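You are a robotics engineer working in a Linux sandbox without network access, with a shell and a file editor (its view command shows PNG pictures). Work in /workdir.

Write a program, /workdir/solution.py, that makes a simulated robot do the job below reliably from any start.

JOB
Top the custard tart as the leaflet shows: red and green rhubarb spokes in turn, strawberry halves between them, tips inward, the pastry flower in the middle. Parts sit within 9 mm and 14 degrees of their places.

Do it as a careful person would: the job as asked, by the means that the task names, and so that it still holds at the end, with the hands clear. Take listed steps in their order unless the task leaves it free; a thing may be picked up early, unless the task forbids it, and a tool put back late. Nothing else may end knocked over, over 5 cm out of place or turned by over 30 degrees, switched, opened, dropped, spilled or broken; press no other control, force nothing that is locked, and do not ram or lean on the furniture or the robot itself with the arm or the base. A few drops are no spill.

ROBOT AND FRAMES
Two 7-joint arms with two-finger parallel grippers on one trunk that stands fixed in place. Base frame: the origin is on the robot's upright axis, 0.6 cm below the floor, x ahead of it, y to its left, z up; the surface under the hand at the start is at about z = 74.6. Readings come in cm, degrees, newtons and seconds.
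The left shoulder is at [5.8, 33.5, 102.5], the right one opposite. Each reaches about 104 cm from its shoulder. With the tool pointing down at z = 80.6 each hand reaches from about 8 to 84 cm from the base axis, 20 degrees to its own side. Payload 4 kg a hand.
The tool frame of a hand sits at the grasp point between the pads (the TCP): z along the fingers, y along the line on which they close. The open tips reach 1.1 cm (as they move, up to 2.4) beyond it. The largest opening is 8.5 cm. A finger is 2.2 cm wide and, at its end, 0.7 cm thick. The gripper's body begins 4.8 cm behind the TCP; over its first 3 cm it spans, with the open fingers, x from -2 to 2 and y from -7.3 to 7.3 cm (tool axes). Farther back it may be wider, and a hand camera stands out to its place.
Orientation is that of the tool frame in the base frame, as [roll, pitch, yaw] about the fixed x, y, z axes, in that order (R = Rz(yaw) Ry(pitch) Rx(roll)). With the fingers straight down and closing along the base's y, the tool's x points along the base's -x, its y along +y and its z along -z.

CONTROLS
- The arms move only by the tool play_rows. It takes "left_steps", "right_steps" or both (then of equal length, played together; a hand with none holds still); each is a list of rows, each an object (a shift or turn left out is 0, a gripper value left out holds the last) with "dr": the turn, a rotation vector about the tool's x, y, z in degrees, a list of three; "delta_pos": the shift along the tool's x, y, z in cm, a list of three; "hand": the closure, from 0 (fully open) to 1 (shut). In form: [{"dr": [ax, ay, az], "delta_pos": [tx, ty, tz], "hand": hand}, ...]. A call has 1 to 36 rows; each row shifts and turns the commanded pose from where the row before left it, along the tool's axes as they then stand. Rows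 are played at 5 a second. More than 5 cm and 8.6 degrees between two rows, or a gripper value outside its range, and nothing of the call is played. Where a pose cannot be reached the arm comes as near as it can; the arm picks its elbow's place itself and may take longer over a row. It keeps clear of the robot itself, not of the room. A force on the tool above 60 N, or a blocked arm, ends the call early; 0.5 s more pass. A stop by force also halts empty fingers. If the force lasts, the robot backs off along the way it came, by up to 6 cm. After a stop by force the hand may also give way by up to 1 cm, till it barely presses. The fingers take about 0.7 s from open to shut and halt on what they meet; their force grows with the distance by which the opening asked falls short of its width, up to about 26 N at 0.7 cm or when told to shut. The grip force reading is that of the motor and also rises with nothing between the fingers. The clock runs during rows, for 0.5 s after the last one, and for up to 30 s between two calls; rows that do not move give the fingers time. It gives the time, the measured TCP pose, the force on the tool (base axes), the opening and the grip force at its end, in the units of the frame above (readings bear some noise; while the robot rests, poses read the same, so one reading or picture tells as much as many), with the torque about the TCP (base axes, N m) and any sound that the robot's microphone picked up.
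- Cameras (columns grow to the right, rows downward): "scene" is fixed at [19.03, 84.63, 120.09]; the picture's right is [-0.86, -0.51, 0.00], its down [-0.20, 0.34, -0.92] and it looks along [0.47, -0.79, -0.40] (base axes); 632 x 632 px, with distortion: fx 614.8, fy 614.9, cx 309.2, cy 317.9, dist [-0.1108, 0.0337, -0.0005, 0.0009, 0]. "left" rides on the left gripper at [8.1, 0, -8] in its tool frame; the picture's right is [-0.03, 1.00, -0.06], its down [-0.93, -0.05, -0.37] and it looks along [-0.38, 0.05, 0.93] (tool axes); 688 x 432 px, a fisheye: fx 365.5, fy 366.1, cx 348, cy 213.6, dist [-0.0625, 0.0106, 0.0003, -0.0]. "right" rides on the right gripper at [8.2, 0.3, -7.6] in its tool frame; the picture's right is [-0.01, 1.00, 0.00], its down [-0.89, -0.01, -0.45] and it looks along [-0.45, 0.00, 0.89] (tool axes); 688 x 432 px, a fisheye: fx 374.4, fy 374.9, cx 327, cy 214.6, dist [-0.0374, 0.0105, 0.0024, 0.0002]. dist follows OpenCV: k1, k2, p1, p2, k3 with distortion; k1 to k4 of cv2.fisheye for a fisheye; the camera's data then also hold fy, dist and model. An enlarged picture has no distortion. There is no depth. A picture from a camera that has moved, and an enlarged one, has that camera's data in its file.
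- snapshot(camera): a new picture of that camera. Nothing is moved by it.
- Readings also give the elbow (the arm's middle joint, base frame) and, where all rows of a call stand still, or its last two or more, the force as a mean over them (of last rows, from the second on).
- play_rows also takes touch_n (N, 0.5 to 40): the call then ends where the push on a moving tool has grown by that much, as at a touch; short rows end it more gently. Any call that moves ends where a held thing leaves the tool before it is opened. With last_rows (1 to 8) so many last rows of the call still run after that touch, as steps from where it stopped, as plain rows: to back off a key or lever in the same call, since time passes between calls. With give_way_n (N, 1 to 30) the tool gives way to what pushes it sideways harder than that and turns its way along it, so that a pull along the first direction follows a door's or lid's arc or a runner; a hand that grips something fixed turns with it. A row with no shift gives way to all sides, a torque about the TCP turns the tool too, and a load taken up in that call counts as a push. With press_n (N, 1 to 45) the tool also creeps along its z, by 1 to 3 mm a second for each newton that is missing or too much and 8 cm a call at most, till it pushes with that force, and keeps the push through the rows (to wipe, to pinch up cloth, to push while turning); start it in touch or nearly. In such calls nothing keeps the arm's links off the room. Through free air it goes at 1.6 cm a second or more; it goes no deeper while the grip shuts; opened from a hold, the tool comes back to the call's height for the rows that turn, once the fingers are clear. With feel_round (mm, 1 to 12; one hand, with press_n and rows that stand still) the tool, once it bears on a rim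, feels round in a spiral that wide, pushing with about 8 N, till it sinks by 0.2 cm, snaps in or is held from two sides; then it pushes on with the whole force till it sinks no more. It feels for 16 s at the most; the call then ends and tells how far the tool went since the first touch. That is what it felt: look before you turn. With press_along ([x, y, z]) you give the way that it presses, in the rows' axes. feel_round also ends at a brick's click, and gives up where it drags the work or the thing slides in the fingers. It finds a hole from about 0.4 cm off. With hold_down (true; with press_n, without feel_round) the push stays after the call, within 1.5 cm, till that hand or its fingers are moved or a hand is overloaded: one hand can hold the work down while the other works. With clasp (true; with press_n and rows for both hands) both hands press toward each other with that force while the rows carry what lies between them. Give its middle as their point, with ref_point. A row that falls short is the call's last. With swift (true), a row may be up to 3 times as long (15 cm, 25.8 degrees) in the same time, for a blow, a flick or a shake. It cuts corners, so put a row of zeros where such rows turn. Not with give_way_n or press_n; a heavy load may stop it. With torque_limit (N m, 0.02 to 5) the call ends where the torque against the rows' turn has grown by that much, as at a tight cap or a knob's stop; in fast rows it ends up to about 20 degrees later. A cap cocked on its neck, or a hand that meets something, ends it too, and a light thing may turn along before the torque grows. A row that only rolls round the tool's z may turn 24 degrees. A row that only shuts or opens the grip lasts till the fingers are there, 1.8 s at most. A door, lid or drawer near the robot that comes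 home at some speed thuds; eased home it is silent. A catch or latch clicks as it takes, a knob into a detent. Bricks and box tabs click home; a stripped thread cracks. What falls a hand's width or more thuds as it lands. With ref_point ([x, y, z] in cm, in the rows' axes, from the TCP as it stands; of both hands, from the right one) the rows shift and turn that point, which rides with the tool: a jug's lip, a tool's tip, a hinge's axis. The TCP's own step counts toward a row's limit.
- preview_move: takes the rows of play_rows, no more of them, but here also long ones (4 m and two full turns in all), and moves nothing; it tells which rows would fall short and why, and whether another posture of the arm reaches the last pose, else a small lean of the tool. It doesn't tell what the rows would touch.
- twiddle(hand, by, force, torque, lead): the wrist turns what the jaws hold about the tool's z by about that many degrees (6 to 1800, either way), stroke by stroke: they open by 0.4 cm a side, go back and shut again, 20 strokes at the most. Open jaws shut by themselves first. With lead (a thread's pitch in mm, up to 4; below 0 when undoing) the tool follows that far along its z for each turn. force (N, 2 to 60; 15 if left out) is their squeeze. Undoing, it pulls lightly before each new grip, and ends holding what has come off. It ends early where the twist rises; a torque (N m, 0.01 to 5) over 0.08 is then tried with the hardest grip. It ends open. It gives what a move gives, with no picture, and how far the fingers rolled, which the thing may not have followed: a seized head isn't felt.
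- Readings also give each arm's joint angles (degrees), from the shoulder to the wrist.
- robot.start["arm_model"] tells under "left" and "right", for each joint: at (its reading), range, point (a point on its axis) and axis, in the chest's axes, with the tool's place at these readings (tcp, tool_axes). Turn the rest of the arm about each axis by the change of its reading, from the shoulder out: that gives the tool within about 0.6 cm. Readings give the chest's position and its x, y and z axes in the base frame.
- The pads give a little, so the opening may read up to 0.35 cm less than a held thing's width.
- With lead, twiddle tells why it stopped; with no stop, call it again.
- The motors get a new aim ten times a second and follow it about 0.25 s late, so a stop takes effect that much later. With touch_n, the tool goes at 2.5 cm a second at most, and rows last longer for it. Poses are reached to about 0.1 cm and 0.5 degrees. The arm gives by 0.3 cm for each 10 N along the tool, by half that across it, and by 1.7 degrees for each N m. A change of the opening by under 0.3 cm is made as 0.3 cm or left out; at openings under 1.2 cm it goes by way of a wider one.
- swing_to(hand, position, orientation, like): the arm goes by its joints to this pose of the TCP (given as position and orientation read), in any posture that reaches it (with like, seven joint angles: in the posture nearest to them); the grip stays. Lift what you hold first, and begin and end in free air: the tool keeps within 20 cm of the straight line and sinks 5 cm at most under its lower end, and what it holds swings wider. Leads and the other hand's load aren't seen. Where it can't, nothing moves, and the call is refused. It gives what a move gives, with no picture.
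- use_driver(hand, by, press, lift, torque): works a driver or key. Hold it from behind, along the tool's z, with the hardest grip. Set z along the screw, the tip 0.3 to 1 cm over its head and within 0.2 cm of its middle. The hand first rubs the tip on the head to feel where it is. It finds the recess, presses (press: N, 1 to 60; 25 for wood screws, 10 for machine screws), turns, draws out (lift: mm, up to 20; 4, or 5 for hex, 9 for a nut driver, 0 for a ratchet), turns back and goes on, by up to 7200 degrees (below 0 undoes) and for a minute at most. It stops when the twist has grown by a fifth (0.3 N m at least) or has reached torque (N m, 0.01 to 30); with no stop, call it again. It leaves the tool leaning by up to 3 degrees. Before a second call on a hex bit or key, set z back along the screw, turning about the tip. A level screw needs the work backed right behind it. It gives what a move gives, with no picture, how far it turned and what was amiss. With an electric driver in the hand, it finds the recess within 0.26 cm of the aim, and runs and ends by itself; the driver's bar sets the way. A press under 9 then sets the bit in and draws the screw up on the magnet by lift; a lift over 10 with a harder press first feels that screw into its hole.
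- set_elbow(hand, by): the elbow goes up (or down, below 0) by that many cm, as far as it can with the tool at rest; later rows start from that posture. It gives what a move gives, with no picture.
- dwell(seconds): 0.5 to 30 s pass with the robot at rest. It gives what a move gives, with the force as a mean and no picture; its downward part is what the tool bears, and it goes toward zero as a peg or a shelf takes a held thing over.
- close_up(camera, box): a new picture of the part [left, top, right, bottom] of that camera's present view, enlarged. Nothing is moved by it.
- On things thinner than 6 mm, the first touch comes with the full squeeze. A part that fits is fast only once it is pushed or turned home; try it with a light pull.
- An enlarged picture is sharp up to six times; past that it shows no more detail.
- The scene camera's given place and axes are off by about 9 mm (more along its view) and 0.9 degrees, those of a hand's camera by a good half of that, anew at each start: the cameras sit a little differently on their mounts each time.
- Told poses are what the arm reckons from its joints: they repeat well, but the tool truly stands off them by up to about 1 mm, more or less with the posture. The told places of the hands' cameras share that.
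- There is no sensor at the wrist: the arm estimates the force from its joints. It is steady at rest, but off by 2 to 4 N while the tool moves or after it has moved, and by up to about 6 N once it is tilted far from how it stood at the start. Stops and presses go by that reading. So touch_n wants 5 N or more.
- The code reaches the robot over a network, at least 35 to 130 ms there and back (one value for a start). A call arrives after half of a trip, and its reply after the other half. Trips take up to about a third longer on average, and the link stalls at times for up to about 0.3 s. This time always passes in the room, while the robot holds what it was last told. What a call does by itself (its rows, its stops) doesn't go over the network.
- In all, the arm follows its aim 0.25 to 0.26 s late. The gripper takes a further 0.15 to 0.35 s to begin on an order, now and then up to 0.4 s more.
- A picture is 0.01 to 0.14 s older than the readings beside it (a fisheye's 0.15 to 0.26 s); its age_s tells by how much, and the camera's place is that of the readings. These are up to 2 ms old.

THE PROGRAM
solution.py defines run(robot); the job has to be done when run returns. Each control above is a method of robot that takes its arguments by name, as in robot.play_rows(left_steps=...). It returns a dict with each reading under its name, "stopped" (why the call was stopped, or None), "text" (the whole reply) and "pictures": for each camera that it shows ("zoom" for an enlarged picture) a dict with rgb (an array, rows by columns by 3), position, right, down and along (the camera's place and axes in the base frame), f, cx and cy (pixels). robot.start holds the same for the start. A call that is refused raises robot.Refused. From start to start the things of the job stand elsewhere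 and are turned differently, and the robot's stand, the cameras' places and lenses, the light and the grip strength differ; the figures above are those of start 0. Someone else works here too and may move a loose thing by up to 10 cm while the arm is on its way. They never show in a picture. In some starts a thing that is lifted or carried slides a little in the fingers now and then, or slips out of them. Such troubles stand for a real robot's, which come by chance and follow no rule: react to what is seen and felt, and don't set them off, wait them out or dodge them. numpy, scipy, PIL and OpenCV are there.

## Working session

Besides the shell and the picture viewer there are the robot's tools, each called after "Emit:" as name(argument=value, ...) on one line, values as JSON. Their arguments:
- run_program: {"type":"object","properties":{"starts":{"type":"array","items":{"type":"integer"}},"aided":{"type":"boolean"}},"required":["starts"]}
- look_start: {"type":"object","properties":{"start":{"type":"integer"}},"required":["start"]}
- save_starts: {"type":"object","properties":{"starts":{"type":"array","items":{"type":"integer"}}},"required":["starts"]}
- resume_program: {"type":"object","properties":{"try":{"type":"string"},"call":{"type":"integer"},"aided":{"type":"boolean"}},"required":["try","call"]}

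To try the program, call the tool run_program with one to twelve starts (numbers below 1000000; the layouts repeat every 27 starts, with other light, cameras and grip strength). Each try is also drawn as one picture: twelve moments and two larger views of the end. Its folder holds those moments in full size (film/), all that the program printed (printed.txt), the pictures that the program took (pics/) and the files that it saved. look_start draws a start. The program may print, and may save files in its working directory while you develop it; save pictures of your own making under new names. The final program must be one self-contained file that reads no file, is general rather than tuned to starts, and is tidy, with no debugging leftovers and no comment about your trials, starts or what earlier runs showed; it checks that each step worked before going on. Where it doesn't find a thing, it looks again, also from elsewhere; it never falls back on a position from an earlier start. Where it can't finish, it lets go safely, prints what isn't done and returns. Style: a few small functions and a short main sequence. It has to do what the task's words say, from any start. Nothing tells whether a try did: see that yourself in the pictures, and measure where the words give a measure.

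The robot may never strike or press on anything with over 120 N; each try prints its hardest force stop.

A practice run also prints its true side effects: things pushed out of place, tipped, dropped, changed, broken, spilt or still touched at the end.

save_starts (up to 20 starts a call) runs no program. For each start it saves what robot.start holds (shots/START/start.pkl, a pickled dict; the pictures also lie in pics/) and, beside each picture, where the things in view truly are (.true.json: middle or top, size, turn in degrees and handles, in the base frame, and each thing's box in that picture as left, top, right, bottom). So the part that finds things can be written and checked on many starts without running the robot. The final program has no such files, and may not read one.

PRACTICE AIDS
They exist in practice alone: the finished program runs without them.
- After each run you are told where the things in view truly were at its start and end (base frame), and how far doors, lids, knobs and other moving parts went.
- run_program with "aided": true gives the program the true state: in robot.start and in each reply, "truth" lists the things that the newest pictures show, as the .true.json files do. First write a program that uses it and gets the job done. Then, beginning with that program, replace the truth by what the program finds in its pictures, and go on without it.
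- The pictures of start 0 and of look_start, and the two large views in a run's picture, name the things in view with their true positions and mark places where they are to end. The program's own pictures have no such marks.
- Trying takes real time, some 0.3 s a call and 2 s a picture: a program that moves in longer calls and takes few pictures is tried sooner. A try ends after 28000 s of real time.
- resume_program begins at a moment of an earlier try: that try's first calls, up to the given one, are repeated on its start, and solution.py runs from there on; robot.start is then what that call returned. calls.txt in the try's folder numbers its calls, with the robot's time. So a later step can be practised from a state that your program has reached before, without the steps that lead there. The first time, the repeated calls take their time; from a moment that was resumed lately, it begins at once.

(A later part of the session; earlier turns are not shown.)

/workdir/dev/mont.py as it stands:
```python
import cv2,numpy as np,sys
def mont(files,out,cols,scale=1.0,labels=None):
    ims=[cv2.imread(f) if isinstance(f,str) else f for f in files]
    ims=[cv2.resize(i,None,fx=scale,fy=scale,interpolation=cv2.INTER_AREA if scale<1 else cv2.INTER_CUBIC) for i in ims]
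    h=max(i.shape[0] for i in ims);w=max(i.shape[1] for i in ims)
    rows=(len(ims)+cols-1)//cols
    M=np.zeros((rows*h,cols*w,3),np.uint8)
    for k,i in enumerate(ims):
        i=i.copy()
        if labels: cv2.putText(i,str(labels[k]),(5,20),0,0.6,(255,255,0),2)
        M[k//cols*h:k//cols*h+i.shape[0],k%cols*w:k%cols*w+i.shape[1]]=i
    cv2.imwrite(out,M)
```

Emit:
run_program(starts=[0], aided=true)

```text
start 0: the program ran to its end; ended at 9 s after 8 calls; force stops 0; side effects: none; picture: runs/003_start0/film.png
truly, at the start (base frame, cm): custard tart middle [65.7, 4.0, 75.9], turned -106.0 degrees; red rhubarb stick middle [57.2, 40.3, 76.1], turned 119.0 degrees; green rhubarb stick middle [64.6, 35.7, 76.1], turned -52.0 degrees; red rhubarb stick middle [76.4, 27.8, 76.1], turned -175.0 degrees; green rhubarb stick middle [53.2, 23.4, 76.1], turned -51.0 degrees; red rhubarb stick middle [65.3, 21.9, 76.1], turned 10.0 degrees; green rhubarb stick middle [66.4, 25.6, 76.1], turned 177.0 degrees; red rhubarb stick middle [78.7, 40.7, 75.3], turned 176.0 degrees; green rhubarb stick middle [76.9, 20.4, 76.1], turned -72.0 degrees; strawberry half middle [51.2, -20.5, 76.2], turned 134.0 degrees; strawberry half middle [54.8, -22.0, 76.2], turned 123.0 degrees; strawberry half middle [69.9, -20.1, 76.2], turned 177.0 degrees; strawberry half middle [68.3, -14.7, 76.2], turned -177.0 degrees; strawberry half middle [65.0, -18.2, 76.2], turned 68.0 degrees; strawberry half middle [61.1, -29.5, 76.2], turned -20.0 degrees; strawberry half middle [74.5, -18.9, 76.2], turned -70.0 degrees
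truly, at the end (base frame, cm): custard tart middle [65.7, 4.0, 75.9], turned -106.0 degrees; red rhubarb stick middle [57.2, 40.3, 76.1], turned 119.0 degrees; green rhubarb stick middle [64.6, 35.7, 76.1], turned -52.0 degrees; red rhubarb stick middle [76.4, 27.8, 76.1], turned -175.0 degrees; green rhubarb stick middle [53.2, 23.4, 76.1], turned -51.0 degrees; red rhubarb stick middle [65.3, 21.9, 76.1], turned 10.0 degrees; green rhubarb stick middle [66.4, 25.6, 76.1], turned 177.0 degrees; red rhubarb stick middle [78.7, 40.7, 75.3], turned 176.0 degrees; green rhubarb stick middle [76.9, 20.4, 76.1], turned -72.0 degrees; strawberry half middle [51.2, -20.5, 76.2], turned 134.0 degrees; strawberry half middle [54.8, -22.0, 76.2], turned 123.0 degrees; strawberry half middle [69.9, -20.1, 76.2], turned 177.0 degrees; strawberry half middle [68.3, -14.7, 76.2], turned -177.0 degrees; strawberry half middle [65.0, -18.2, 76.2], turned 68.0 degrees; strawberry half middle [61.1, -29.5, 76.2], turned -20.0 degrees; strawberry half middle [74.5, -18.9, 76.2], turned -70.0 degrees
ce: 0.1
right_joint angles: [-1.1, 57.0, -37.9, 39.6, 31.0, 89.9, 158.0]
right_elbow: [41.0, -34.39, 125.79]
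right joints allow a turn about the tool's z of: [360.0, -20.0]
chest position: [-0.01, 0.0, 102.48]
chest axes: [[1.0, 0.0, 0.0], [0.0, 1.0, 0.0], [0.0, 0.0, 1.0]] []
[{'name': 'custard tart', 'centre': [65.7, 4.0, 75.9], 'size': [22.8, 22.8, 2.7], 'yaw': -106.0, 'tilt': 0, 'foot_top_z': [74.6, 77.3]}, {'name': 'red rhubarb stick', 'centre': [57.2, 40.3, 76.1], 'size': [5.8, 1.8, 1.4], 'yaw': 119.0, 'tilt': 0, 'foot_top_z': [75.4, 76.8]}, {'name': 'green rhubarb stick', 'centre': [64.6, 35.7, 76.1], 'size': [5.8, 1.8, 1.4], 'yaw': -52.0, 'tilt': 0, 'foot_top_z': [75.4, 76.8]}, {'name': 'red rhubarb stick', 'centre': [76.4, 27.8, 76.1], 'size': [5.8, 1.8, 1.4], 'yaw': -175.0, 'tilt': 0, 'foot_top_z': [75.4, 76.8]}, {'name': 'green rhubarb stick', 'centre': [53.2, 23.4, 76.1], 'size': [5.8, 1.8, 1.4], 'yaw': -51.0, 'tilt': 0, 'foot_top_z': [75.4, 76.8]}, {'name': 'red rhubarb stick', 'centre': [65.3, 21.9, 76.1], 'size': [5.8, 1.8, 1.4], 'yaw': 10.0, 'tilt': 0, 'foot_top_z': [75.4, 76.8]}, {'name': 'green rhubarb stick', 'centre': [66.4, 25.6, 76.1], 'size': [5.8, 1.8, 1.4], 'yaw': 177.0, 'tilt': 0, 'foot_top_z': [75.4, 76.8]}, {'name': 'red rhubarb stick', 'centre': [78.7, 40.7, 75.3], 'size': [5.8, 1.8, 1.4], 'yaw': 176.0, 'tilt': 0, 'foot_top_z': [74.6, 76.0]}, {'name': 'green rhubarb stick', 'centre': [76.9, 20.4, 76.1], 'size': [5.8, 1.8, 1.4], 'yaw': -72.0, 'tilt': 0, 'foot_top_z': [75.4, 76.8]}, {'name': 'strawberry half', 'centre': [51.2, -20.5, 76.2], 'size': [3.2, 2.8, 1.5], 'yaw': 134.0, 'tilt': 0, 'foot_top_z': [75.4, 76.9]}, {'name': 'strawberry half', 'centre': [54.8, -22.0, 76.2], 'size': [3.2, 2.8, 1.5], 'yaw': 123.0, 'tilt': 0, 'foot_top_z': [75.4, 76.9]}, {'name': 'strawberry half', 'centre': [69.9, -20.1, 76.2], 'size': [3.2, 2.8, 1.5], 'yaw': 177.0, 'tilt':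 0, 'foot_top_z': [75.4, 76.9]}, {'name': 'strawberry half', 'centre': [68.3, -14.7, 76.2], 'size': [3.2, 2.8, 1.5], 'yaw': -177.0, 'tilt': 0, 'foot_top_z': [75.4, 76.9]}, {'name': 'strawberry half', 'centre': [65.0, -18.2, 76.2], 'size': [3.2, 2.8, 1.5], 'yaw': 68.0, 'tilt': 0, 'foot_top_z': [75.4, 76.9]}, {'name': 'strawberry half', 'centre': [61.1, -29.5, 76.2], 'size': [3.2, 2.8, 1.5], 'yaw': -20.0, 'tilt': 0, 'foot_top_z': [75.4, 76.9]}, {'name': 'strawberry half', 'centre': [74.5, -18.9, 76.2], 'size': [3.2, 2.8, 1.5], 'yaw': -70.0, 'tilt': 0, 'foot_top_z': [75.4, 76.9]}]
```

```bash
cd /workdir; ls runs/003_start0 runs/003_start0/*/; cut -c1-400 runs/003_start0/printed.txt | head -80; cat runs/003_start0/calls.txt | cut -c1-200
```

```text
runs/003_start0:
calls.txt
film
film.png
pics
printed.txt
solution.py

runs/003_start0/film/:
00_0s.png
01_0s.png
02_0s.png
03_6s.png
04_6s.png
05_6s.png
06_6s.png
07_6s.png
08_6s.png
09_9s.png
10_9s.png
11_9s.png

runs/003_start0/pics/:
000_left.json
000_left.png
000_right.json
000_right.png
000_scene.json
000_scene.png
001_zoom.json
001_zoom.png
004_left.json
004_left.png
005_zoom.json
005_zoom.png
009_right.json
009_right.png
2.47 times; it has an f, cx and cy of its own dict_keys(['stopped', 'text', '2.47 times; it has an f, cx and cy of its own', 'truth', 'pictures'])
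[45, -35, 105] time_s: 1.7
left_position: [49.91, 21.6, 104.09]
left_orientation: [-179.9, 0.2, 180.0]
left_contact_force: [0.3, 0.0, 0.0]
left_moment: [0.0, 0.01, 0.1]
left_finger_gap: 8.5
left_finger_force: 0.1
left_joint angles: [-20.9, 31.2, -59.4, 81.0, 26.8, 82.5, 141.9]
left_elbow: [25.6, 41.4, 138.68]
right_position: [44.91, -34.94, 105.06]
right_orientation: [179.8, 0.2, 180.0]
right_contact_force: [-0.3, 1.6, -0.8]
right_moment: [-0.09, 0.04, 0.12]
right_finger_gap: 8.5
right_finger_force: 0.0
right_joint angles: [-40.6, 17.6, -49.9, 91.5, 13.5, 77.2, 169.1]
right_elbow: [14.81, -41.62, 142.69]
right joints allow a turn about the tool's z of: [360.0, -50.0]
chest position: [-0.01, 0.0, 102.48]
chest axes: [[1.0, 0.0, 0.0], [0.0, 1.0, 0.0], [0.0, 0.0, 1.0]] []
[62, 4, 103] time_s: 3.3
left_position: [61.93, 3.97, 102.96]
left_orientation: [179.7, 24.5, -179.9]
left_contact_force: [0.3, -0.4, -0.5]
left_moment: [0.1, -0.14, 0.13]
left_finger_gap: 8.5
left_finger_force: 0.1
left_joint angles: [9.8, 38.2, -46.8, 71.9, 48.8, 67.8, 119.5]
left_elbow: [31.41, 29.41, 135.8]
right_position: [44.99, -35.02, 105.02]
right_orientation: [180.0, 0.0, -180.0]
right_contact_force: [-1.3, 1.4, -0.5]
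right_moment: [-0.16, -0.03, 0.16]
right_finger_gap: 8.5
right_finger_force: 0.2
right_joint angles: [-40.3, 17.8, -49.7, 91.2, 13.8, 77.4, 168.8]
right_elbow: [15.02, -41.61, 142.7]
left joints allow a turn about the tool's z of: [60.0, -360.0]
chest position: [-0.01, 0.0, 102.48]
chest axes: [[1.0, 0.0, -0.0001], [0.0, 1.0, 0.0], [0.0001, 0.0, 1.0]] []
taken dict_keys(['stopped', 'text', 'taken', 'truth', 'pictures']) [{'name': 'custard tart', 'centre': [65.7, 4.0, 75.9], 'size': [22.8, 22.8, 2.7], 'yaw': -106.0, 'tilt': 0, 'foot_top_z': [74.6, 77.3]}, {'name': 'red rhubarb stick', 'centre': [57.2, 40.3, 76.1], 'size': [5.8, 1.8, 1.4], 'yaw': 119.0, 'tilt': 0, 'foot_top_z': [75.4, 76.8]}, {'name': 'green rhubarb stick', 'centre': [64.6, 35.7, 76
1.26 times; it has an f, cx and cy of its own {'position': array([ 51.24,   3.94, 107.09]), 'right': array([-5.000e-04,  9.974e-01,  7.180e-02]), 'down': array([ 0.6845, -0.0519,  0.7272]), 'along': array([ 0.729 ,  0.0495, -0.6827]), 'f': 459.4, 'cx': 339.3, 'cy': 388.5, 'age_s': 0.16, 'rgb': (688, 688, 3)}
[50, 30, 105] time_s: 5.7
left_position: [50.08, 30.07, 104.84]
left_orientation: [-179.7, 0.7, 179.7]
left_contact_force: [-0.1, -0.1, -0.9]
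left_moment: [0.12, -0.15, -0.05]
left_finger_gap: 8.5
left_finger_force: 0.1
left_joint angles: [-33.8, 29.1, -60.7, 82.8, 25.4, 81.9, 153.4]
left_elbow: [22.11, 44.89, 139.5]
right_position: [45.0, -35.0, 105.0]
right_orientation: [180.0, 0.0, -180.0]
right_contact_force: [-1.3, 1.5, -0.2]
right_moment: [-0.22, -0.06, 0.21]
right_finger_gap: 8.5
right_finger_force: 0.0
right_joint angles: [-40.2, 17.8, -49.7, 91.2, 13.8, 77.4, 168.8]
right_elbow: [15.02, -41.61, 142.7]
left joints allow a turn about the tool's z of: [50.0, -360.0]
chest position: [-0.01, 0.0, 102.48]
chest axes: [[1.0, 0.0001, 0.0], [-0.0001, 1.0, 0.0], [0.0, 0.0, 1.0]] []
[70, -22, 95] time_s: 8.4
left_position: [50.13, 30.05, 104.83]
left_orientation: [-179.8, 0.7, 179.7]
left_contact_force: [-0.1, 0.6, -1.0]
left_moment: [0.01, -0.02, 0.02]
left_finger_gap: 8.5
left_finger_force: 0.0
left_joint angles: [-33.7, 29.2, -60.6, 82.7, 25.5, 82.0, 153.3]
left_elbow: [22.2, 44.81, 139.5]
right_position: [70.0, -22.07, 95.1]
right_orientation: [180.0, 0.0, -180.0]
right_contact_force: [-0.4, 0.5, -1.7]
right_moment: [-0.04, 0.04, 0.14]
right_finger_gap: 8.5
right_finger_force: 0.1
right_joint angles: [-1.1, 57.0, -37.9, 39.6, 31.0, 89.9, 158.0]
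right_elbow: [41.0, -34.39, 125.79]
1 0.1 s close_up
2 1.7 s play_rows
3 3.3 s play_rows
4 3.4 s snapshot
5 3.5 s close_up
6 5.7 s play_rows
7 8.4 s play_rows
8 8.5 s snapshot
```

View /workdir/runs/003_start0/film.png

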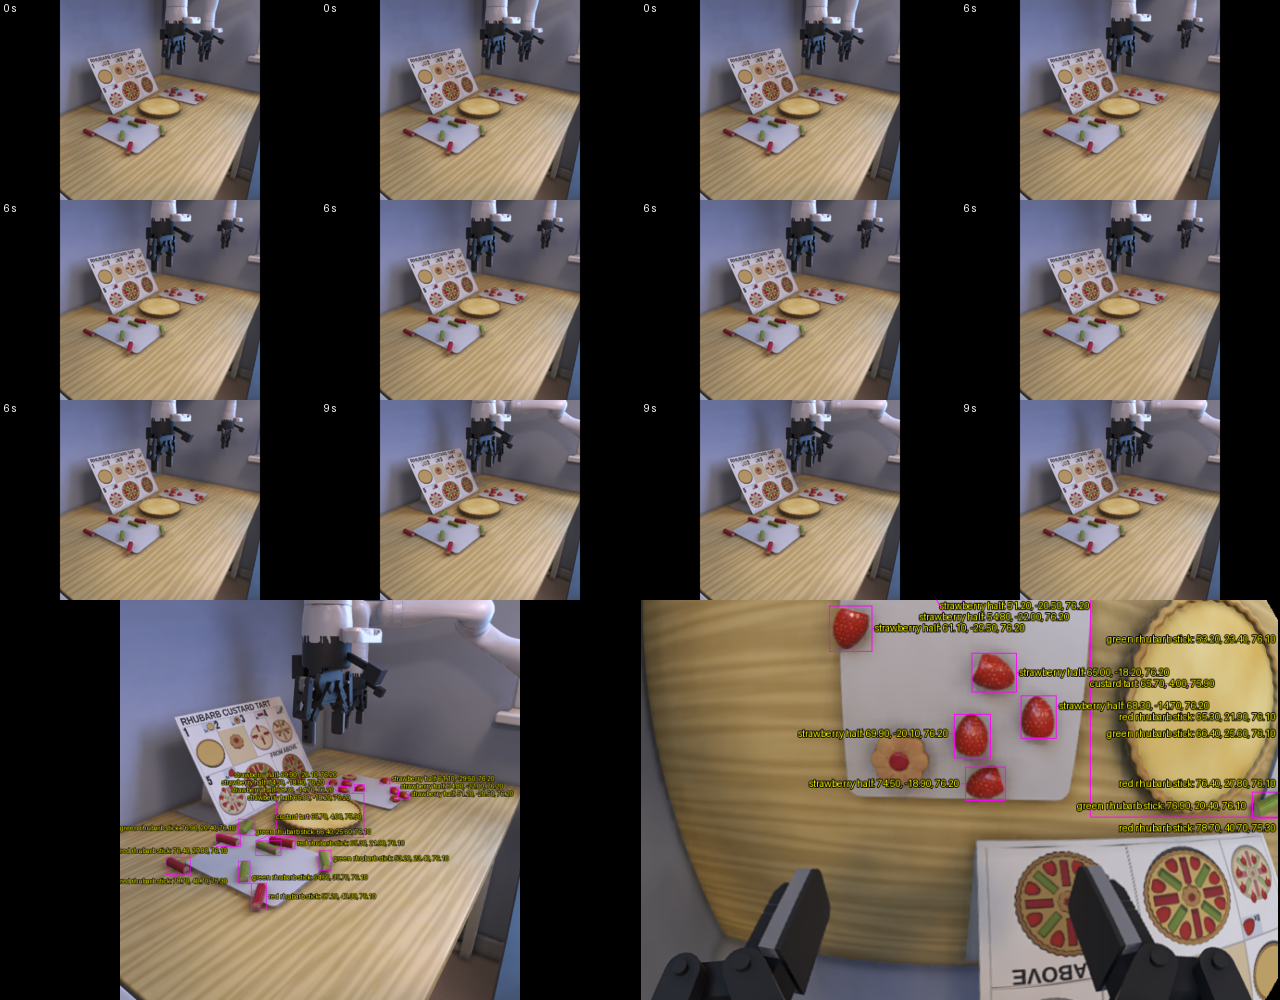

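```bash
cd /workdir; python3 -c "
import sys;sys.path.insert(0,'dev')
from mont import *
d='runs/003_start0/pics/'
mont([d+'001_zoom.png',cv2.imread(d+'005_zoom.png')[::-1,::-1].copy()],'dev/m1.png',2,1.0)
"
```

```text
(no output)
```

View /workdir/dev/m1.png

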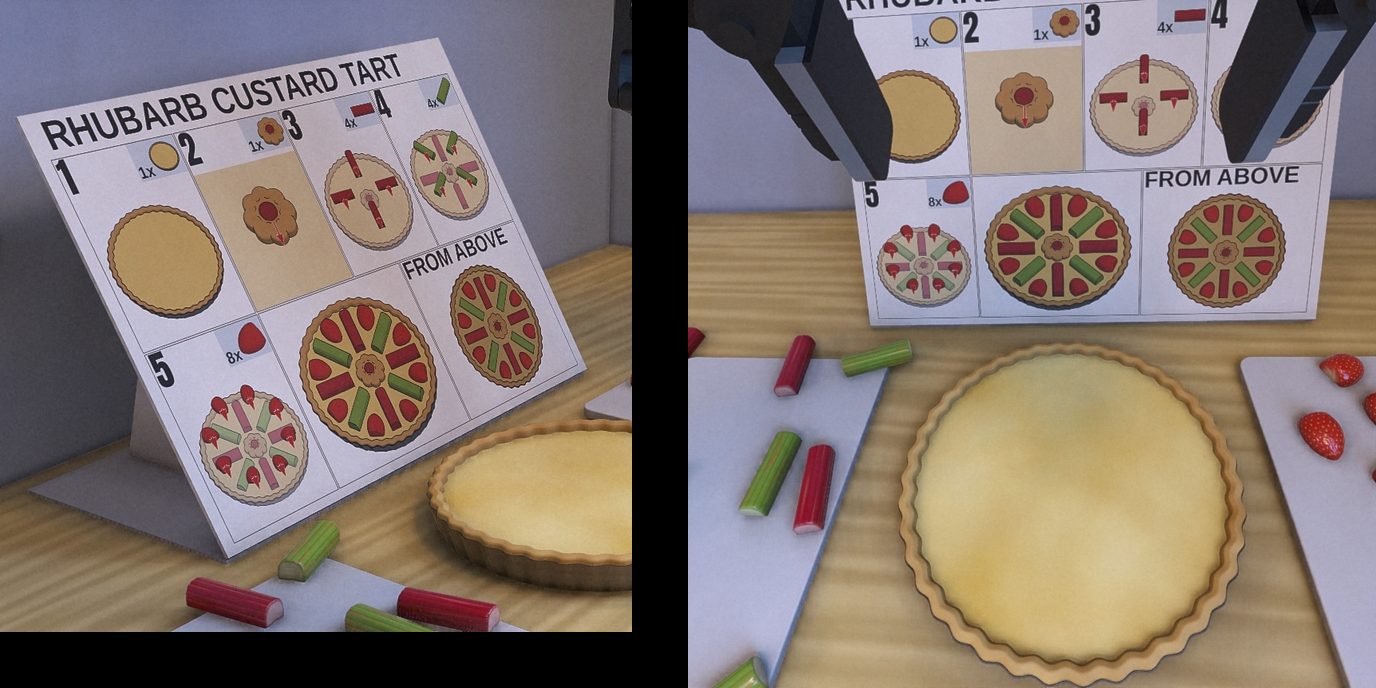

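```bash
cd /workdir; cat > dev/base.py <<'E'
import numpy as np, pickle, math, time
from scipy.spatial.transform import Rotation as Rot
np.set_printoptions(precision=2,suppress=True,linewidth=200)
def R_of(o): return Rot.from_euler('xyz',o,degrees=True).as_matrix()
def down(yaw,lean=0,roll=0): return Rot.from_euler('ZYX',[yaw,-lean,roll],degrees=True).as_matrix()@np.diag([-1,1,-1.])
class A:
    def __init__(s,robot,h):
        s.r=robot;s.h=h;s.last=robot.start;s.log=[]
    def pose(s): return np.array(s.last[s.h+'_position']),R_of(s.last[s.h+'_orientation'])
    def go(s,q,S=None,hand=None,v=4.5,still=1,**kw):
        p,R=s.pose(); q=np.array(q,float); S=R if S is None else S
        rv=Rot.from_matrix(R.T@S).as_rotvec(degrees=True)
        n=max(1,math.ceil(np.linalg.norm(q-p)/v),math.ceil(np.linalg.norm(rv)/8))
        out=[]
        for i in range(n):
            Ri=R@Rot.from_rotvec(rv*i/n,degrees=True).as_matrix()
            r=dict(dr=(rv/n).tolist(),delta_pos=(Ri.T@(q-p)/n).tolist())
            if hand is not None: r['hand']=hand
            out.append(r)
        out+=[dict(delta_pos=[0,0,0])]*still
        s.last=s.r.play_rows(**{s.h+'_steps':out},**kw)
        p,R=s.pose();h=s.h;l=s.last
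        print(h,'t',l['time_s'],'to',q,'err',p-q,Rot.from_matrix(R.T@S).as_rotvec(degrees=True),'J',l[h+'_joint angles'],'F',l[h+'_contact_force'],'gap',l[h+'_finger_gap'],l[h+'_finger_force'],l['stopped'],s.extra())
    def extra(s):
        return [x for x in s.last['text'].split('\n') if not x.startswith(('time_s','left_','right_','chest'))and 'joints allow' not in x]
    def grip(s,hand,n=1):
        s.last=l=s.r.play_rows(**{s.h+'_steps':[dict(hand=hand)]*n});h=s.h
        print(h,'t',l['time_s'],'hand',round(hand,3),'gap',l[h+'_finger_gap'],l[h+'_finger_force'],l[h+'_position'],'F',l[h+'_contact_force'],l['stopped'],s.extra())
    def snap(s,name,box=None):
        r=s.r.snapshot(camera=s.h) if box is None else s.r.close_up(camera=s.h,box=[int(b) for b in box])
        pic=list(r['pictures'].values())[0]; pic['tool']=s.pose(); pic['gap']=s.last[s.h+'_finger_gap']; pic['truth']=r.get('truth'); pic['hand']=s.h
        pickle.dump(pic,open(name+'.pkl','wb'))
        return pic
    def zoom(s,name,X,size):
        pic=s.snap(name+'_full'); u=proj(pic,np.array(X,float)[None])[0]
        w=size/2*pic['f']/np.linalg.norm(X-pic['position'])
        return s.snap(name,[max(0,u[0]-w),max(0,u[1]-w),min(688,u[0]+w),min(432,u[1]+w)])
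def proj(pic,X):
    d=(X-pic['position'])@np.array([pic['right'],pic['down'],pic['along']]).T
    if pic.get('model')=='fisheye':
        r=np.hypot(d[...,0],d[...,1])+1e-12;t=np.arctan2(r,d[...,2]);k=pic['dist']
        s=t*(1+k[0]*t**2+k[1]*t**4+k[2]*t**6+k[3]*t**8)/r
    else: s=1/d[...,2]
    return np.stack([pic['cx']+pic['f']*s*d[...,0],pic['cy']+pic.get('fy',pic['f'])*s*d[...,1]],-1)
E
cat dev/base.py - > solution.py <<'E'
def run(robot):
    L=A(robot,'left');R=A(robot,'right')
    CAM=np.array([8.2,0,-7.8])
    def cam_at(a,c,S,**kw): a.go(np.array(c)-S@CAM,S,**kw)
    L.go([50,35,105],down(0))
    cam_at(R,[66,-6,97],down(0,33))
    R.zoom('plan',np.array([85,-7,80.5]),15)
    cam_at(R,[65,-18.2,96],down(0,0))
    R.zoom('straw_top',np.array([65,-18.2,76]),5)
    cam_at(R,[68.3,-14.7,96],down(0,0))
    R.zoom('straw_top2',np.array([68.3,-14.7,76]),5)
    cam_at(R,[72.5,-26.3,96],down(0,0))
    R.zoom('flower_top',np.array([72.5,-26.3,76]),7)
    cam_at(R,[72.5,-41,92],down(0,0))
    cam_at(R,[60,-41,92],down(20,30))
    cam_at(R,[59,-36,82],down(20,42))
    R.zoom('flower_side',np.array([72.5,-26.3,76]),7)
    cam_at(R,[59,-36,92],down(0,42))
    cam_at(R,[35,-18,92],down(0,42))
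    cam_at(R,[35,-18,81],down(0,45))
    R.zoom('straw_side',np.array([51.5,-18.5,76]),9)
    cam_at(R,[40,-18,100],down(0,0))
    for g in (0,.2,.4,.5,.6,.7,.8,.9,1):
        R.grip(g,2); R.snap('fing_%d'%(g*10))
    R.go([45,-35,105],down(0),0)
    cam_at(L,[60,4,105],down(0,0))
    L.zoom('tart',np.array([65.7,4,77]),26)
    cam_at(L,[64.6,35.7,96],down(0,0))
    L.zoom('rhub_top',np.array([64.6,35.7,76]),8)
    cam_at(L,[63,40.7,92],down(0,42))
    cam_at(L,[63,41.5,82],down(0,42))
    L.zoom('rhub_end',np.array([77,40.7,75.3]),6)
    cam_at(L,[55,41.5,100],down(0,0))
E
```

```text
(no output)
```

Emit:
run_program(starts=[0], aided=true)

```text
start 0: the program ran to its end; ended at 55 s after 54 calls; force stops 0; side effects: none; picture: runs/004_start0/film.png
truly, at the start (base frame, cm): custard tart middle [65.7, 4.0, 75.9], turned -106.0 degrees; red rhubarb stick middle [57.2, 40.3, 76.1], turned 119.0 degrees; green rhubarb stick middle [64.6, 35.7, 76.1], turned -52.0 degrees; red rhubarb stick middle [76.4, 27.8, 76.1], turned -175.0 degrees; green rhubarb stick middle [53.2, 23.4, 76.1], turned -51.0 degrees; red rhubarb stick middle [65.3, 21.9, 76.1], turned 10.0 degrees; green rhubarb stick middle [66.4, 25.6, 76.1], turned 177.0 degrees; red rhubarb stick middle [78.7, 40.7, 75.3], turned 176.0 degrees; green rhubarb stick middle [76.9, 20.4, 76.1], turned -72.0 degrees; strawberry half middle [51.2, -20.5, 76.2], turned 134.0 degrees; strawberry half middle [54.8, -22.0, 76.2], turned 123.0 degrees; strawberry half middle [69.9, -20.1, 76.2], turned 177.0 degrees; strawberry half middle [68.3, -14.7, 76.2], turned -177.0 degrees; strawberry half middle [65.0, -18.2, 76.2], turned 68.0 degrees; strawberry half middle [61.1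, -29.5, 76.2], turned -20.0 degrees; strawberry half middle [74.5, -18.9, 76.2], turned -70.0 degrees
truly, at the end (base frame, cm): custard tart middle [65.7, 4.0, 75.9], turned -106.0 degrees; red rhubarb stick middle [57.2, 40.3, 76.1], turned 119.0 degrees; green rhubarb stick middle [64.6, 35.7, 76.1], turned -52.0 degrees; red rhubarb stick middle [76.4, 27.8, 76.1], turned -175.0 degrees; green rhubarb stick middle [53.2, 23.4, 76.1], turned -51.0 degrees; red rhubarb stick middle [65.3, 21.9, 76.1], turned 10.0 degrees; green rhubarb stick middle [66.4, 25.6, 76.1], turned 177.0 degrees; red rhubarb stick middle [78.7, 40.7, 75.3], turned 176.0 degrees; green rhubarb stick middle [76.9, 20.4, 76.1], turned -72.0 degrees; strawberry half middle [51.2, -20.5, 76.2], turned 134.0 degrees; strawberry half middle [54.8, -22.0, 76.2], turned 123.0 degrees; strawberry half middle [69.9, -20.1, 76.2], turned 177.0 degrees; strawberry half middle [68.3, -14.7, 76.2], turned -177.0 degrees; strawberry half middle [65.0, -18.2, 76.2], turned 68.0 degrees; strawberry half middle [61.1, -29.5, 76.2], turned -20.0 degrees; strawberry half middle [74.5, -18.9, 76.2], turned -70.0 degrees
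 base, trunk or arm so far: 43 N', 'stops so far: 2']
right t 30.1 hand 0.4 gap 5.11 0.0 [48.23, -18.02, 92.19] F [1.1, 1.1, -1.4] None ['hardest press of base, trunk or arm so far: 43 N', 'stops so far: 2']
right t 31.4 hand 0.5 gap 4.2 0.0 [48.23, -18.02, 92.19] F [1.2, 0.9, -1.4] None ['hardest press of base, trunk or arm so far: 43 N', 'stops so far: 2']
right t 32.9 hand 0.6 gap 3.39 0.1 [48.23, -18.02, 92.19] F [1.5, 1.2, -1.4] None ['hardest press of base, trunk or arm so far: 43 N', 'stops so far: 2']
right t 34.4 hand 0.7 gap 2.52 0.1 [48.23, -18.02, 92.19] F [1.2, 1.1, -1.2] None ['hardest press of base, trunk or arm so far: 43 N', 'stops so far: 2']
right t 35.9 hand 0.8 gap 1.71 0.0 [48.23, -18.02, 92.19] F [1.4, 1.1, -1.4] None ['hardest press of base, trunk or arm so far: 43 N', 'stops so far: 2']
right t 37.5 hand 0.9 gap 0.84 0.1 [48.23, -18.02, 92.19] F [1.4, 1.0, -1.4] None ['hardest press of base, trunk or arm so far: 43 N', 'stops so far: 2']
right t 39.0 hand 1 gap 0.0 18.7 [48.23, -18.02, 92.19] F [1.4, 1.0, -1.3] None ['hardest press of base, trunk or arm so far: 43 N', 'stops so far: 2']
right t 41.2 to [ 45. -35. 105.] err [-0.05  0.11  0.1 ] [0.  0.1 0.1] J [-26.6, 13.9, -30.1, 91.7, 7.1, 76.2, 175.6] F [1.0, 2.3, -1.1] gap 8.5 0.1 None ['hardest press of base, trunk or arm so far: 43 N', 'stops so far: 2']
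left t 44.2 to [68.2  4.  97.2] err [-0.07 -0.21  0.  ] [-0. -0. -0.] J [22.9, 67.7, -42.6, 7.8, 40.7, 106.5, 151.6] F [-0.5, 1.1, 0.4] gap 8.5 0.0 None ['hardest press of base, trunk or arm so far: 43 N', 'stops so far: 2']
left t 47.0 to [72.8 35.7 88.2] err [0.01 0.09 0.1 ] [-0. -0. -0.] J [-14.6, 64.3, -45.4, 39.9, 40.0, 85.8, 167.3] F [-1.1, 0.9, -0.2] gap 8.5 0.1 None ['hardest press of base, trunk or arm so far: 43 N', 'stops so far: 2']
left t 49.4 to [74.31 40.7  91.69] err [-0.02 -0.06  0.07] [ 0.07 -0.2   0.07] J [-33.8, 44.0, -40.7, 94.9, 77.6, 18.9, 123.1] F [0.9, 0.3, 0.6] gap 8.5 0.1 None ['hardest press of base, trunk or arm so far: 43 N', 'stops so far: 2']
left t 51.1 to [74.31 41.5  81.69] err [ 0.05  0.06 -0.01] [ 0.23  0.2  -0.07] J [-35.0, 56.3, -41.3, 98.0, 119.3, 21.7, 88.4] F [0.5, 1.0, -0.1] gap 8.5 0.1 None ['hardest press of base, trunk or arm so far: 43 N', 'stops so far: 2']
left t 54.5 to [63.2 41.5 92.2] err [0.01 0.01 0.03] [-0.1 -0.1 -0.4] J [-31.8, 52.6, -54.0, 66.0, 40.7, 79.6, 163.5] F [0.0, -0.4, -0.1] gap 8.5 0.1 None ['hardest press of base, trunk or arm so far: 43 N', 'stops so far: 2']
```

```bash
cd /workdir; ls runs/004_start0; cut -c1-420 runs/004_start0/printed.txt | head -16; cat >> dev/mont.py <<'E'
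import pickle
def P(f): return pickle.load(open(f,'rb'))
def bgr(p): return p['rgb'][:,:,::-1].copy()
E
python3 -c "
import sys;sys.path.insert(0,'dev')
from mont import *
d='runs/004_start0/'
N='plan straw_top straw_top2 flower_top flower_side straw_side tart rhub_top rhub_end'.split()
mont([bgr(P(d+n+'.pkl'))[::-1,::-1].copy() for n in N],'dev/m1.png',3,0.7,N)
"
```

```text
calls.txt
film
film.png
fing_0.pkl
fing_10.pkl
fing_2.pkl
fing_4.pkl
fing_5.pkl
fing_6.pkl
fing_7.pkl
fing_8.pkl
fing_9.pkl
flower_side.pkl
flower_side_full.pkl
flower_top.pkl
flower_top_full.pkl
pics
plan.pkl
plan_full.pkl
printed.txt
rhub_end.pkl
rhub_end_full.pkl
rhub_top.pkl
rhub_top_full.pkl
solution.py
straw_side.pkl
straw_side_full.pkl
straw_top.pkl
straw_top2.pkl
straw_top2_full.pkl
straw_top_full.pkl
tart.pkl
tart_full.pkl
left t 1.5 to [ 50.  35. 105.] err [-0.01  0.01  0.02] [-0. -0. -0.] J [-40.0, 29.7, -61.3, 82.0, 25.9, 83.4, 159.0] F [0.1, -0.3, -0.4] gap 8.5 0.0 None []
right t 3.9 to [77.13 -6.   94.92] err [ 0.06 -0.01 -0.04] [-0.16 -0.   -0.25] J [13.8, 50.7, -29.2, 60.6, 50.1, 50.8, 126.7] F [0.2, 1.3, 0.2] gap 8.5 0.2 None []
right t 6.2 to [ 73.2 -18.2  88.2] err [-0.04 -0.01  0.  ] [ 0.2 -0.1  0.5] J [4.3, 66.5, -37.6, 30.5, 33.7, 88.6, 158.1] F [-0.6, 1.6, 0.2] gap 8.5 0.1 None []
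right t 7.7 to [ 76.5 -14.7  88.2] err [-0.94 -0.91 -0.02] [-0.2  0.3 -0.1] J [13.6, 76.6, -35.1, 2.5, 35.1, 101.2, 164.9] F [-0.2, 0.8, 0.2] gap 8.5 0.1 None ['right hand out of reach, approached as far as the arm can: row 2 (row 2: joint 4 at its end (1 is at the shoulder); short by 1.3 cm and 0.0 degrees)']
right t 8.9 to [ 80.7 -26.3  88.2] err [-4.47  8.86 -0.09] [ 0.1  0.7 -0.1] J [11.9, 76.5, -35.1, 2.9, 34.8, 100.4, 166.4] F [0.1, 0.4, 0.2] gap 8.5 0.1 None ['right hand out of reach, approached as far as the arm can: row 1 (row 1: joint 4 at its end (1 is at the shoulder); short by 2.0 cm and 0.0 degrees)']
right t 12.3 to [ 80.7 -41.   84.2] err [-2.42 11.74  1.96] [0.1 0.6 0. ] J [2.6, 78.4, -32.5, 1.7, 32.3, 99.5, 176.4] F [-1.8, 1.5, 0.6] gap 8.5 0.1 None ['right hand out of reach, approached as far as the arm can: row 4 (row 4: joint 4, 7 at its end (1 is at the shoulder); short by 4.1 cm and 0.0 degrees)']
right t 14.5 to [ 70.34 -37.24  89.35] err [ 3.4   3.74 -1.41] [ -2.36 -11.92  -7.42] J [-24.0, 54.8, -46.5, 69.2, 41.4, 53.4, 169.2] F [-0.3, 0.9, 0.0] gap 8.5 0.0 stopped in row 5 (right hand): the arm was blocked (upper arm on something outside); the commanded pose is now the measured one ['the right upper arm leant on something, up to 41 N', 'stops so far: 1', 'stopped in row 5 (right hand): the arm was blocked (
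right t 16.3 to [ 69.63 -32.13  81.69] err [ 3.97 -0.11  5.78] [ -2.3  -22.53  -5.74] J [-22.8, 53.5, -43.6, 71.8, 38.9, 49.1, 170.7] F [0.1, 0.5, 0.2] gap 8.5 0.2 stopped in row 2 (right hand): the arm was blocked (upper arm on something outside); the commanded pose is now the measured one ['the right upper arm leant on something, up to 50 N', 'hardest press of base, trunk or arm so far: 43 N', 'stops so far: 2', 's
right t 18.4 to [ 70.31 -36.    91.69] err [-0.   -0.04  0.04] [ 0.03 -0.2   0.15] J [-9.7, 32.9, -8.0, 104.8, 53.5, 1.5, 131.8] F [1.0, 0.9, 1.4] gap 8.5 0.0 None ['hardest press of base, trunk or arm so far: 43 N', 'stops so far: 2']
right t 20.7 to [ 46.31 -18.    91.69] err [ 0.01  0.   -0.12] [ 0.17  0.1  -0.15] J [86.2, 24.6, 64.6, 140.8, 9.9, -10.0, 138.1] F [0.9, 1.2, 1.2] gap 8.5 0.1 None ['hardest press of base, trunk or arm so far: 43 N', 'stops so far: 2']
right t 23.2 to [ 46.31 -18.    81.28] err [0.08 0.04 3.  ] [-0.34 -0.7  -0.14] J [47.0, 32.9, 11.1, 145.0, -34.5, -38.6, 175.2] F [0.7, -0.2, 2.1] gap 8.5 0.0 None ['right hand out of reach, approached as far as the arm can: row 3 (row 3: joint 4, 7 at its end (1 is at the shoulder); short by 3.0 cm and 1.0 degrees)', 'hardest press of base, trunk or arm so far: 43 N', 'stops so far: 2']
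right t 26.0 to [ 48.2 -18.   92.2] err [ 0.04 -0.04  0.02] [-0.   0.   0.2] J [36.3, 26.9, 24.7, 97.7, -12.9, 58.1, 173.0] F [1.3, 1.2, -1.4] gap 8.5 0.1 None ['hardest press of base, trunk or arm so far: 43 N', 'stops so far: 2']
right t 27.0 hand 0 gap 8.5 0.0 [48.23, -18.03, 92.18] F [1.3, 1.0, -1.2] None ['hardest press of base, trunk or arm so far: 43 N', 'stops so far: 2']
right t 28.5 hand 0.2 gap 6.79 0.0 [48.23, -18.02, 92.19] F [1.2, 1.0, -1.3] None ['hardest press of base, trunk or arm so far: 43 N', 'stops so far: 2']
right t 30.1 hand 0.4 gap 5.11 0.0 [48.23, -18.02, 92.19] F [1.1, 1.1, -1.4] None ['hardest press of base, trunk or arm so far: 43 N', 'stops so far: 2']
right t 31.4 hand 0.5 gap 4.2 0.0 [48.23, -18.02, 92.19] F [1.2, 0.9, -1.4] None ['hardest press of base, trunk or arm so far: 43 N', 'stops so far: 2']
```

View /workdir/dev/m1.png

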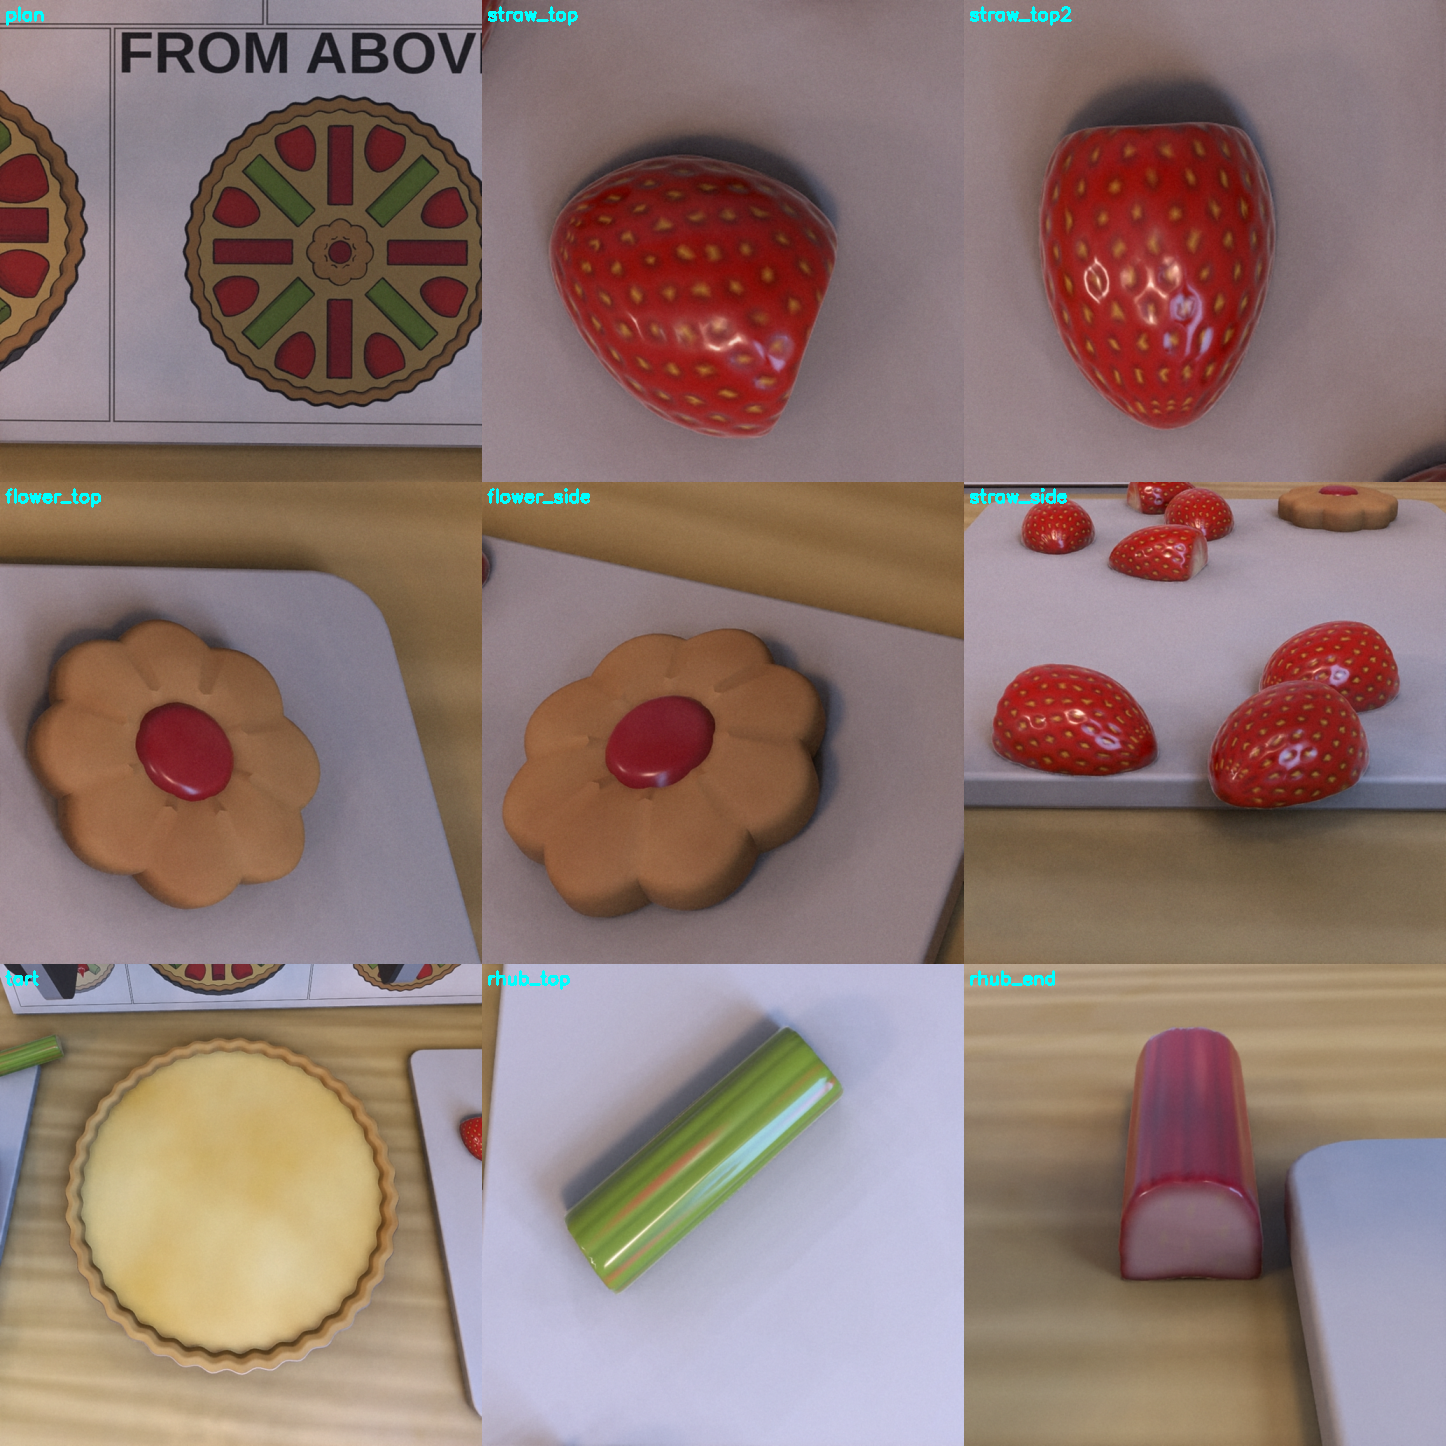

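```bash
cd /workdir; cat > dev/plan.py <<'E'
import sys;sys.path.insert(0,'dev')
from mont import *
from base import *
from scipy.optimize import least_squares
p=P('runs/004_start0/plan.pkl');im=p['rgb'][::-1,::-1].astype(float)
im=cv2.GaussianBlur(im,(0,0),0.8)
r,g,b=im.transpose(2,0,1)
red=(r>2.2*g)&(r>55);gr=(g>r*1.02)&(g>1.4*b)&(g>40)
C=[]
for m,k in((red,'r'),(gr,'g')):
    n,lab,st,ce=cv2.connectedComponentsWithStats(m.astype(np.uint8))
    for i in range(1,n):
        if st[i,4]>400 and ce[i,0]>250: C.append((k,ce[i],st[i,4]))
c0=[c for c in C if c[2]<1000][0][1]
src=[];dst=[];S=[]
for k,c,a in C:
    an=np.degrees(np.arctan2(*(c-c0)[::-1]))
    if a>3000:
        an=np.radians(round(an/45)*45);src.append(c);dst.append([np.cos(an),np.sin(an)])
src.append(c0);dst.append([0,0])
H,_=cv2.findHomography(np.array(src),np.array(dst)*6.3*40+500)
for k,c,a in C:
    q=(cv2.perspectiveTransform(c[None,None],H)[0,0]-500)/40;print(k,a,np.hypot(*q).round(3),np.degrees(np.arctan2(q[1],q[0])).round(1))
W=cv2.warpPerspective(bgr(p)[::-1,::-1].copy(),H,(1000,1000),flags=cv2.INTER_CUBIC)
W=np.clip(W*1.6,0,255).astype(np.uint8)
G=W.mean(2)
ang=np.radians(np.arange(40,320,.5));rr=np.arange(10.9,11.9,.01)
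from scipy.ndimage import map_coordinates
pr=map_coordinates(G,[500+40*np.outer(np.sin(ang),rr),500+40*np.outer(np.cos(ang),rr)],order=1);ro=rr[pr.argmin(1)]
print('outer',ro.mean(),np.percentile(ro,[3,97]))
for n in range(30,50): 
    z=np.mean((ro-ro.mean())*np.exp(1j*n*ang))
    if abs(z)>.02: print(n,2*abs(z),np.degrees(np.angle(z)))
rr=np.arange(9.9,10.6,.01)
pr=map_coordinates(G,[500+40*np.outer(np.sin(ang),rr),500+40*np.outer(np.cos(ang),rr)],order=1);ro=rr[pr.argmin(1)]
print('inner',ro.mean(),np.percentile(ro,[3,97]))
for i in range(1,12):
    for a in (180,180+22.5):
        cv2.circle(W,(int(500+40*i*np.cos(np.radians(a))),int(500+40*i*np.sin(np.radians(a)))),2,(255,255,0),-1)
cv2.imwrite('dev/m1.png',W)
E
python3 dev/plan.py
```

```text
r 2466 8.127 -112.6
r 3291 6.312 -89.9
r 2472 8.166 -67.5
r 2474 8.112 -157.6
r 2433 8.2 -22.5
r 3365 6.313 180.0
r 3378 6.292 0.0
r 620 0.021 -167.8
r 2465 8.118 157.4
r 2445 8.219 22.4
r 3276 6.297 89.9
r 2431 8.14 112.4
r 2428 8.179 67.4
g 3590 6.285 -135.0
g 3671 6.297 -45.0
g 3610 6.293 135.0
g 3589 6.311 45.0
outer 11.160071428571424 [10.99 11.34]
40 0.12004710025818527 -0.9878763256411052
41 0.040409844188005174 177.65584057578536
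inner 10.220946428571422 [10.09 10.36]
```

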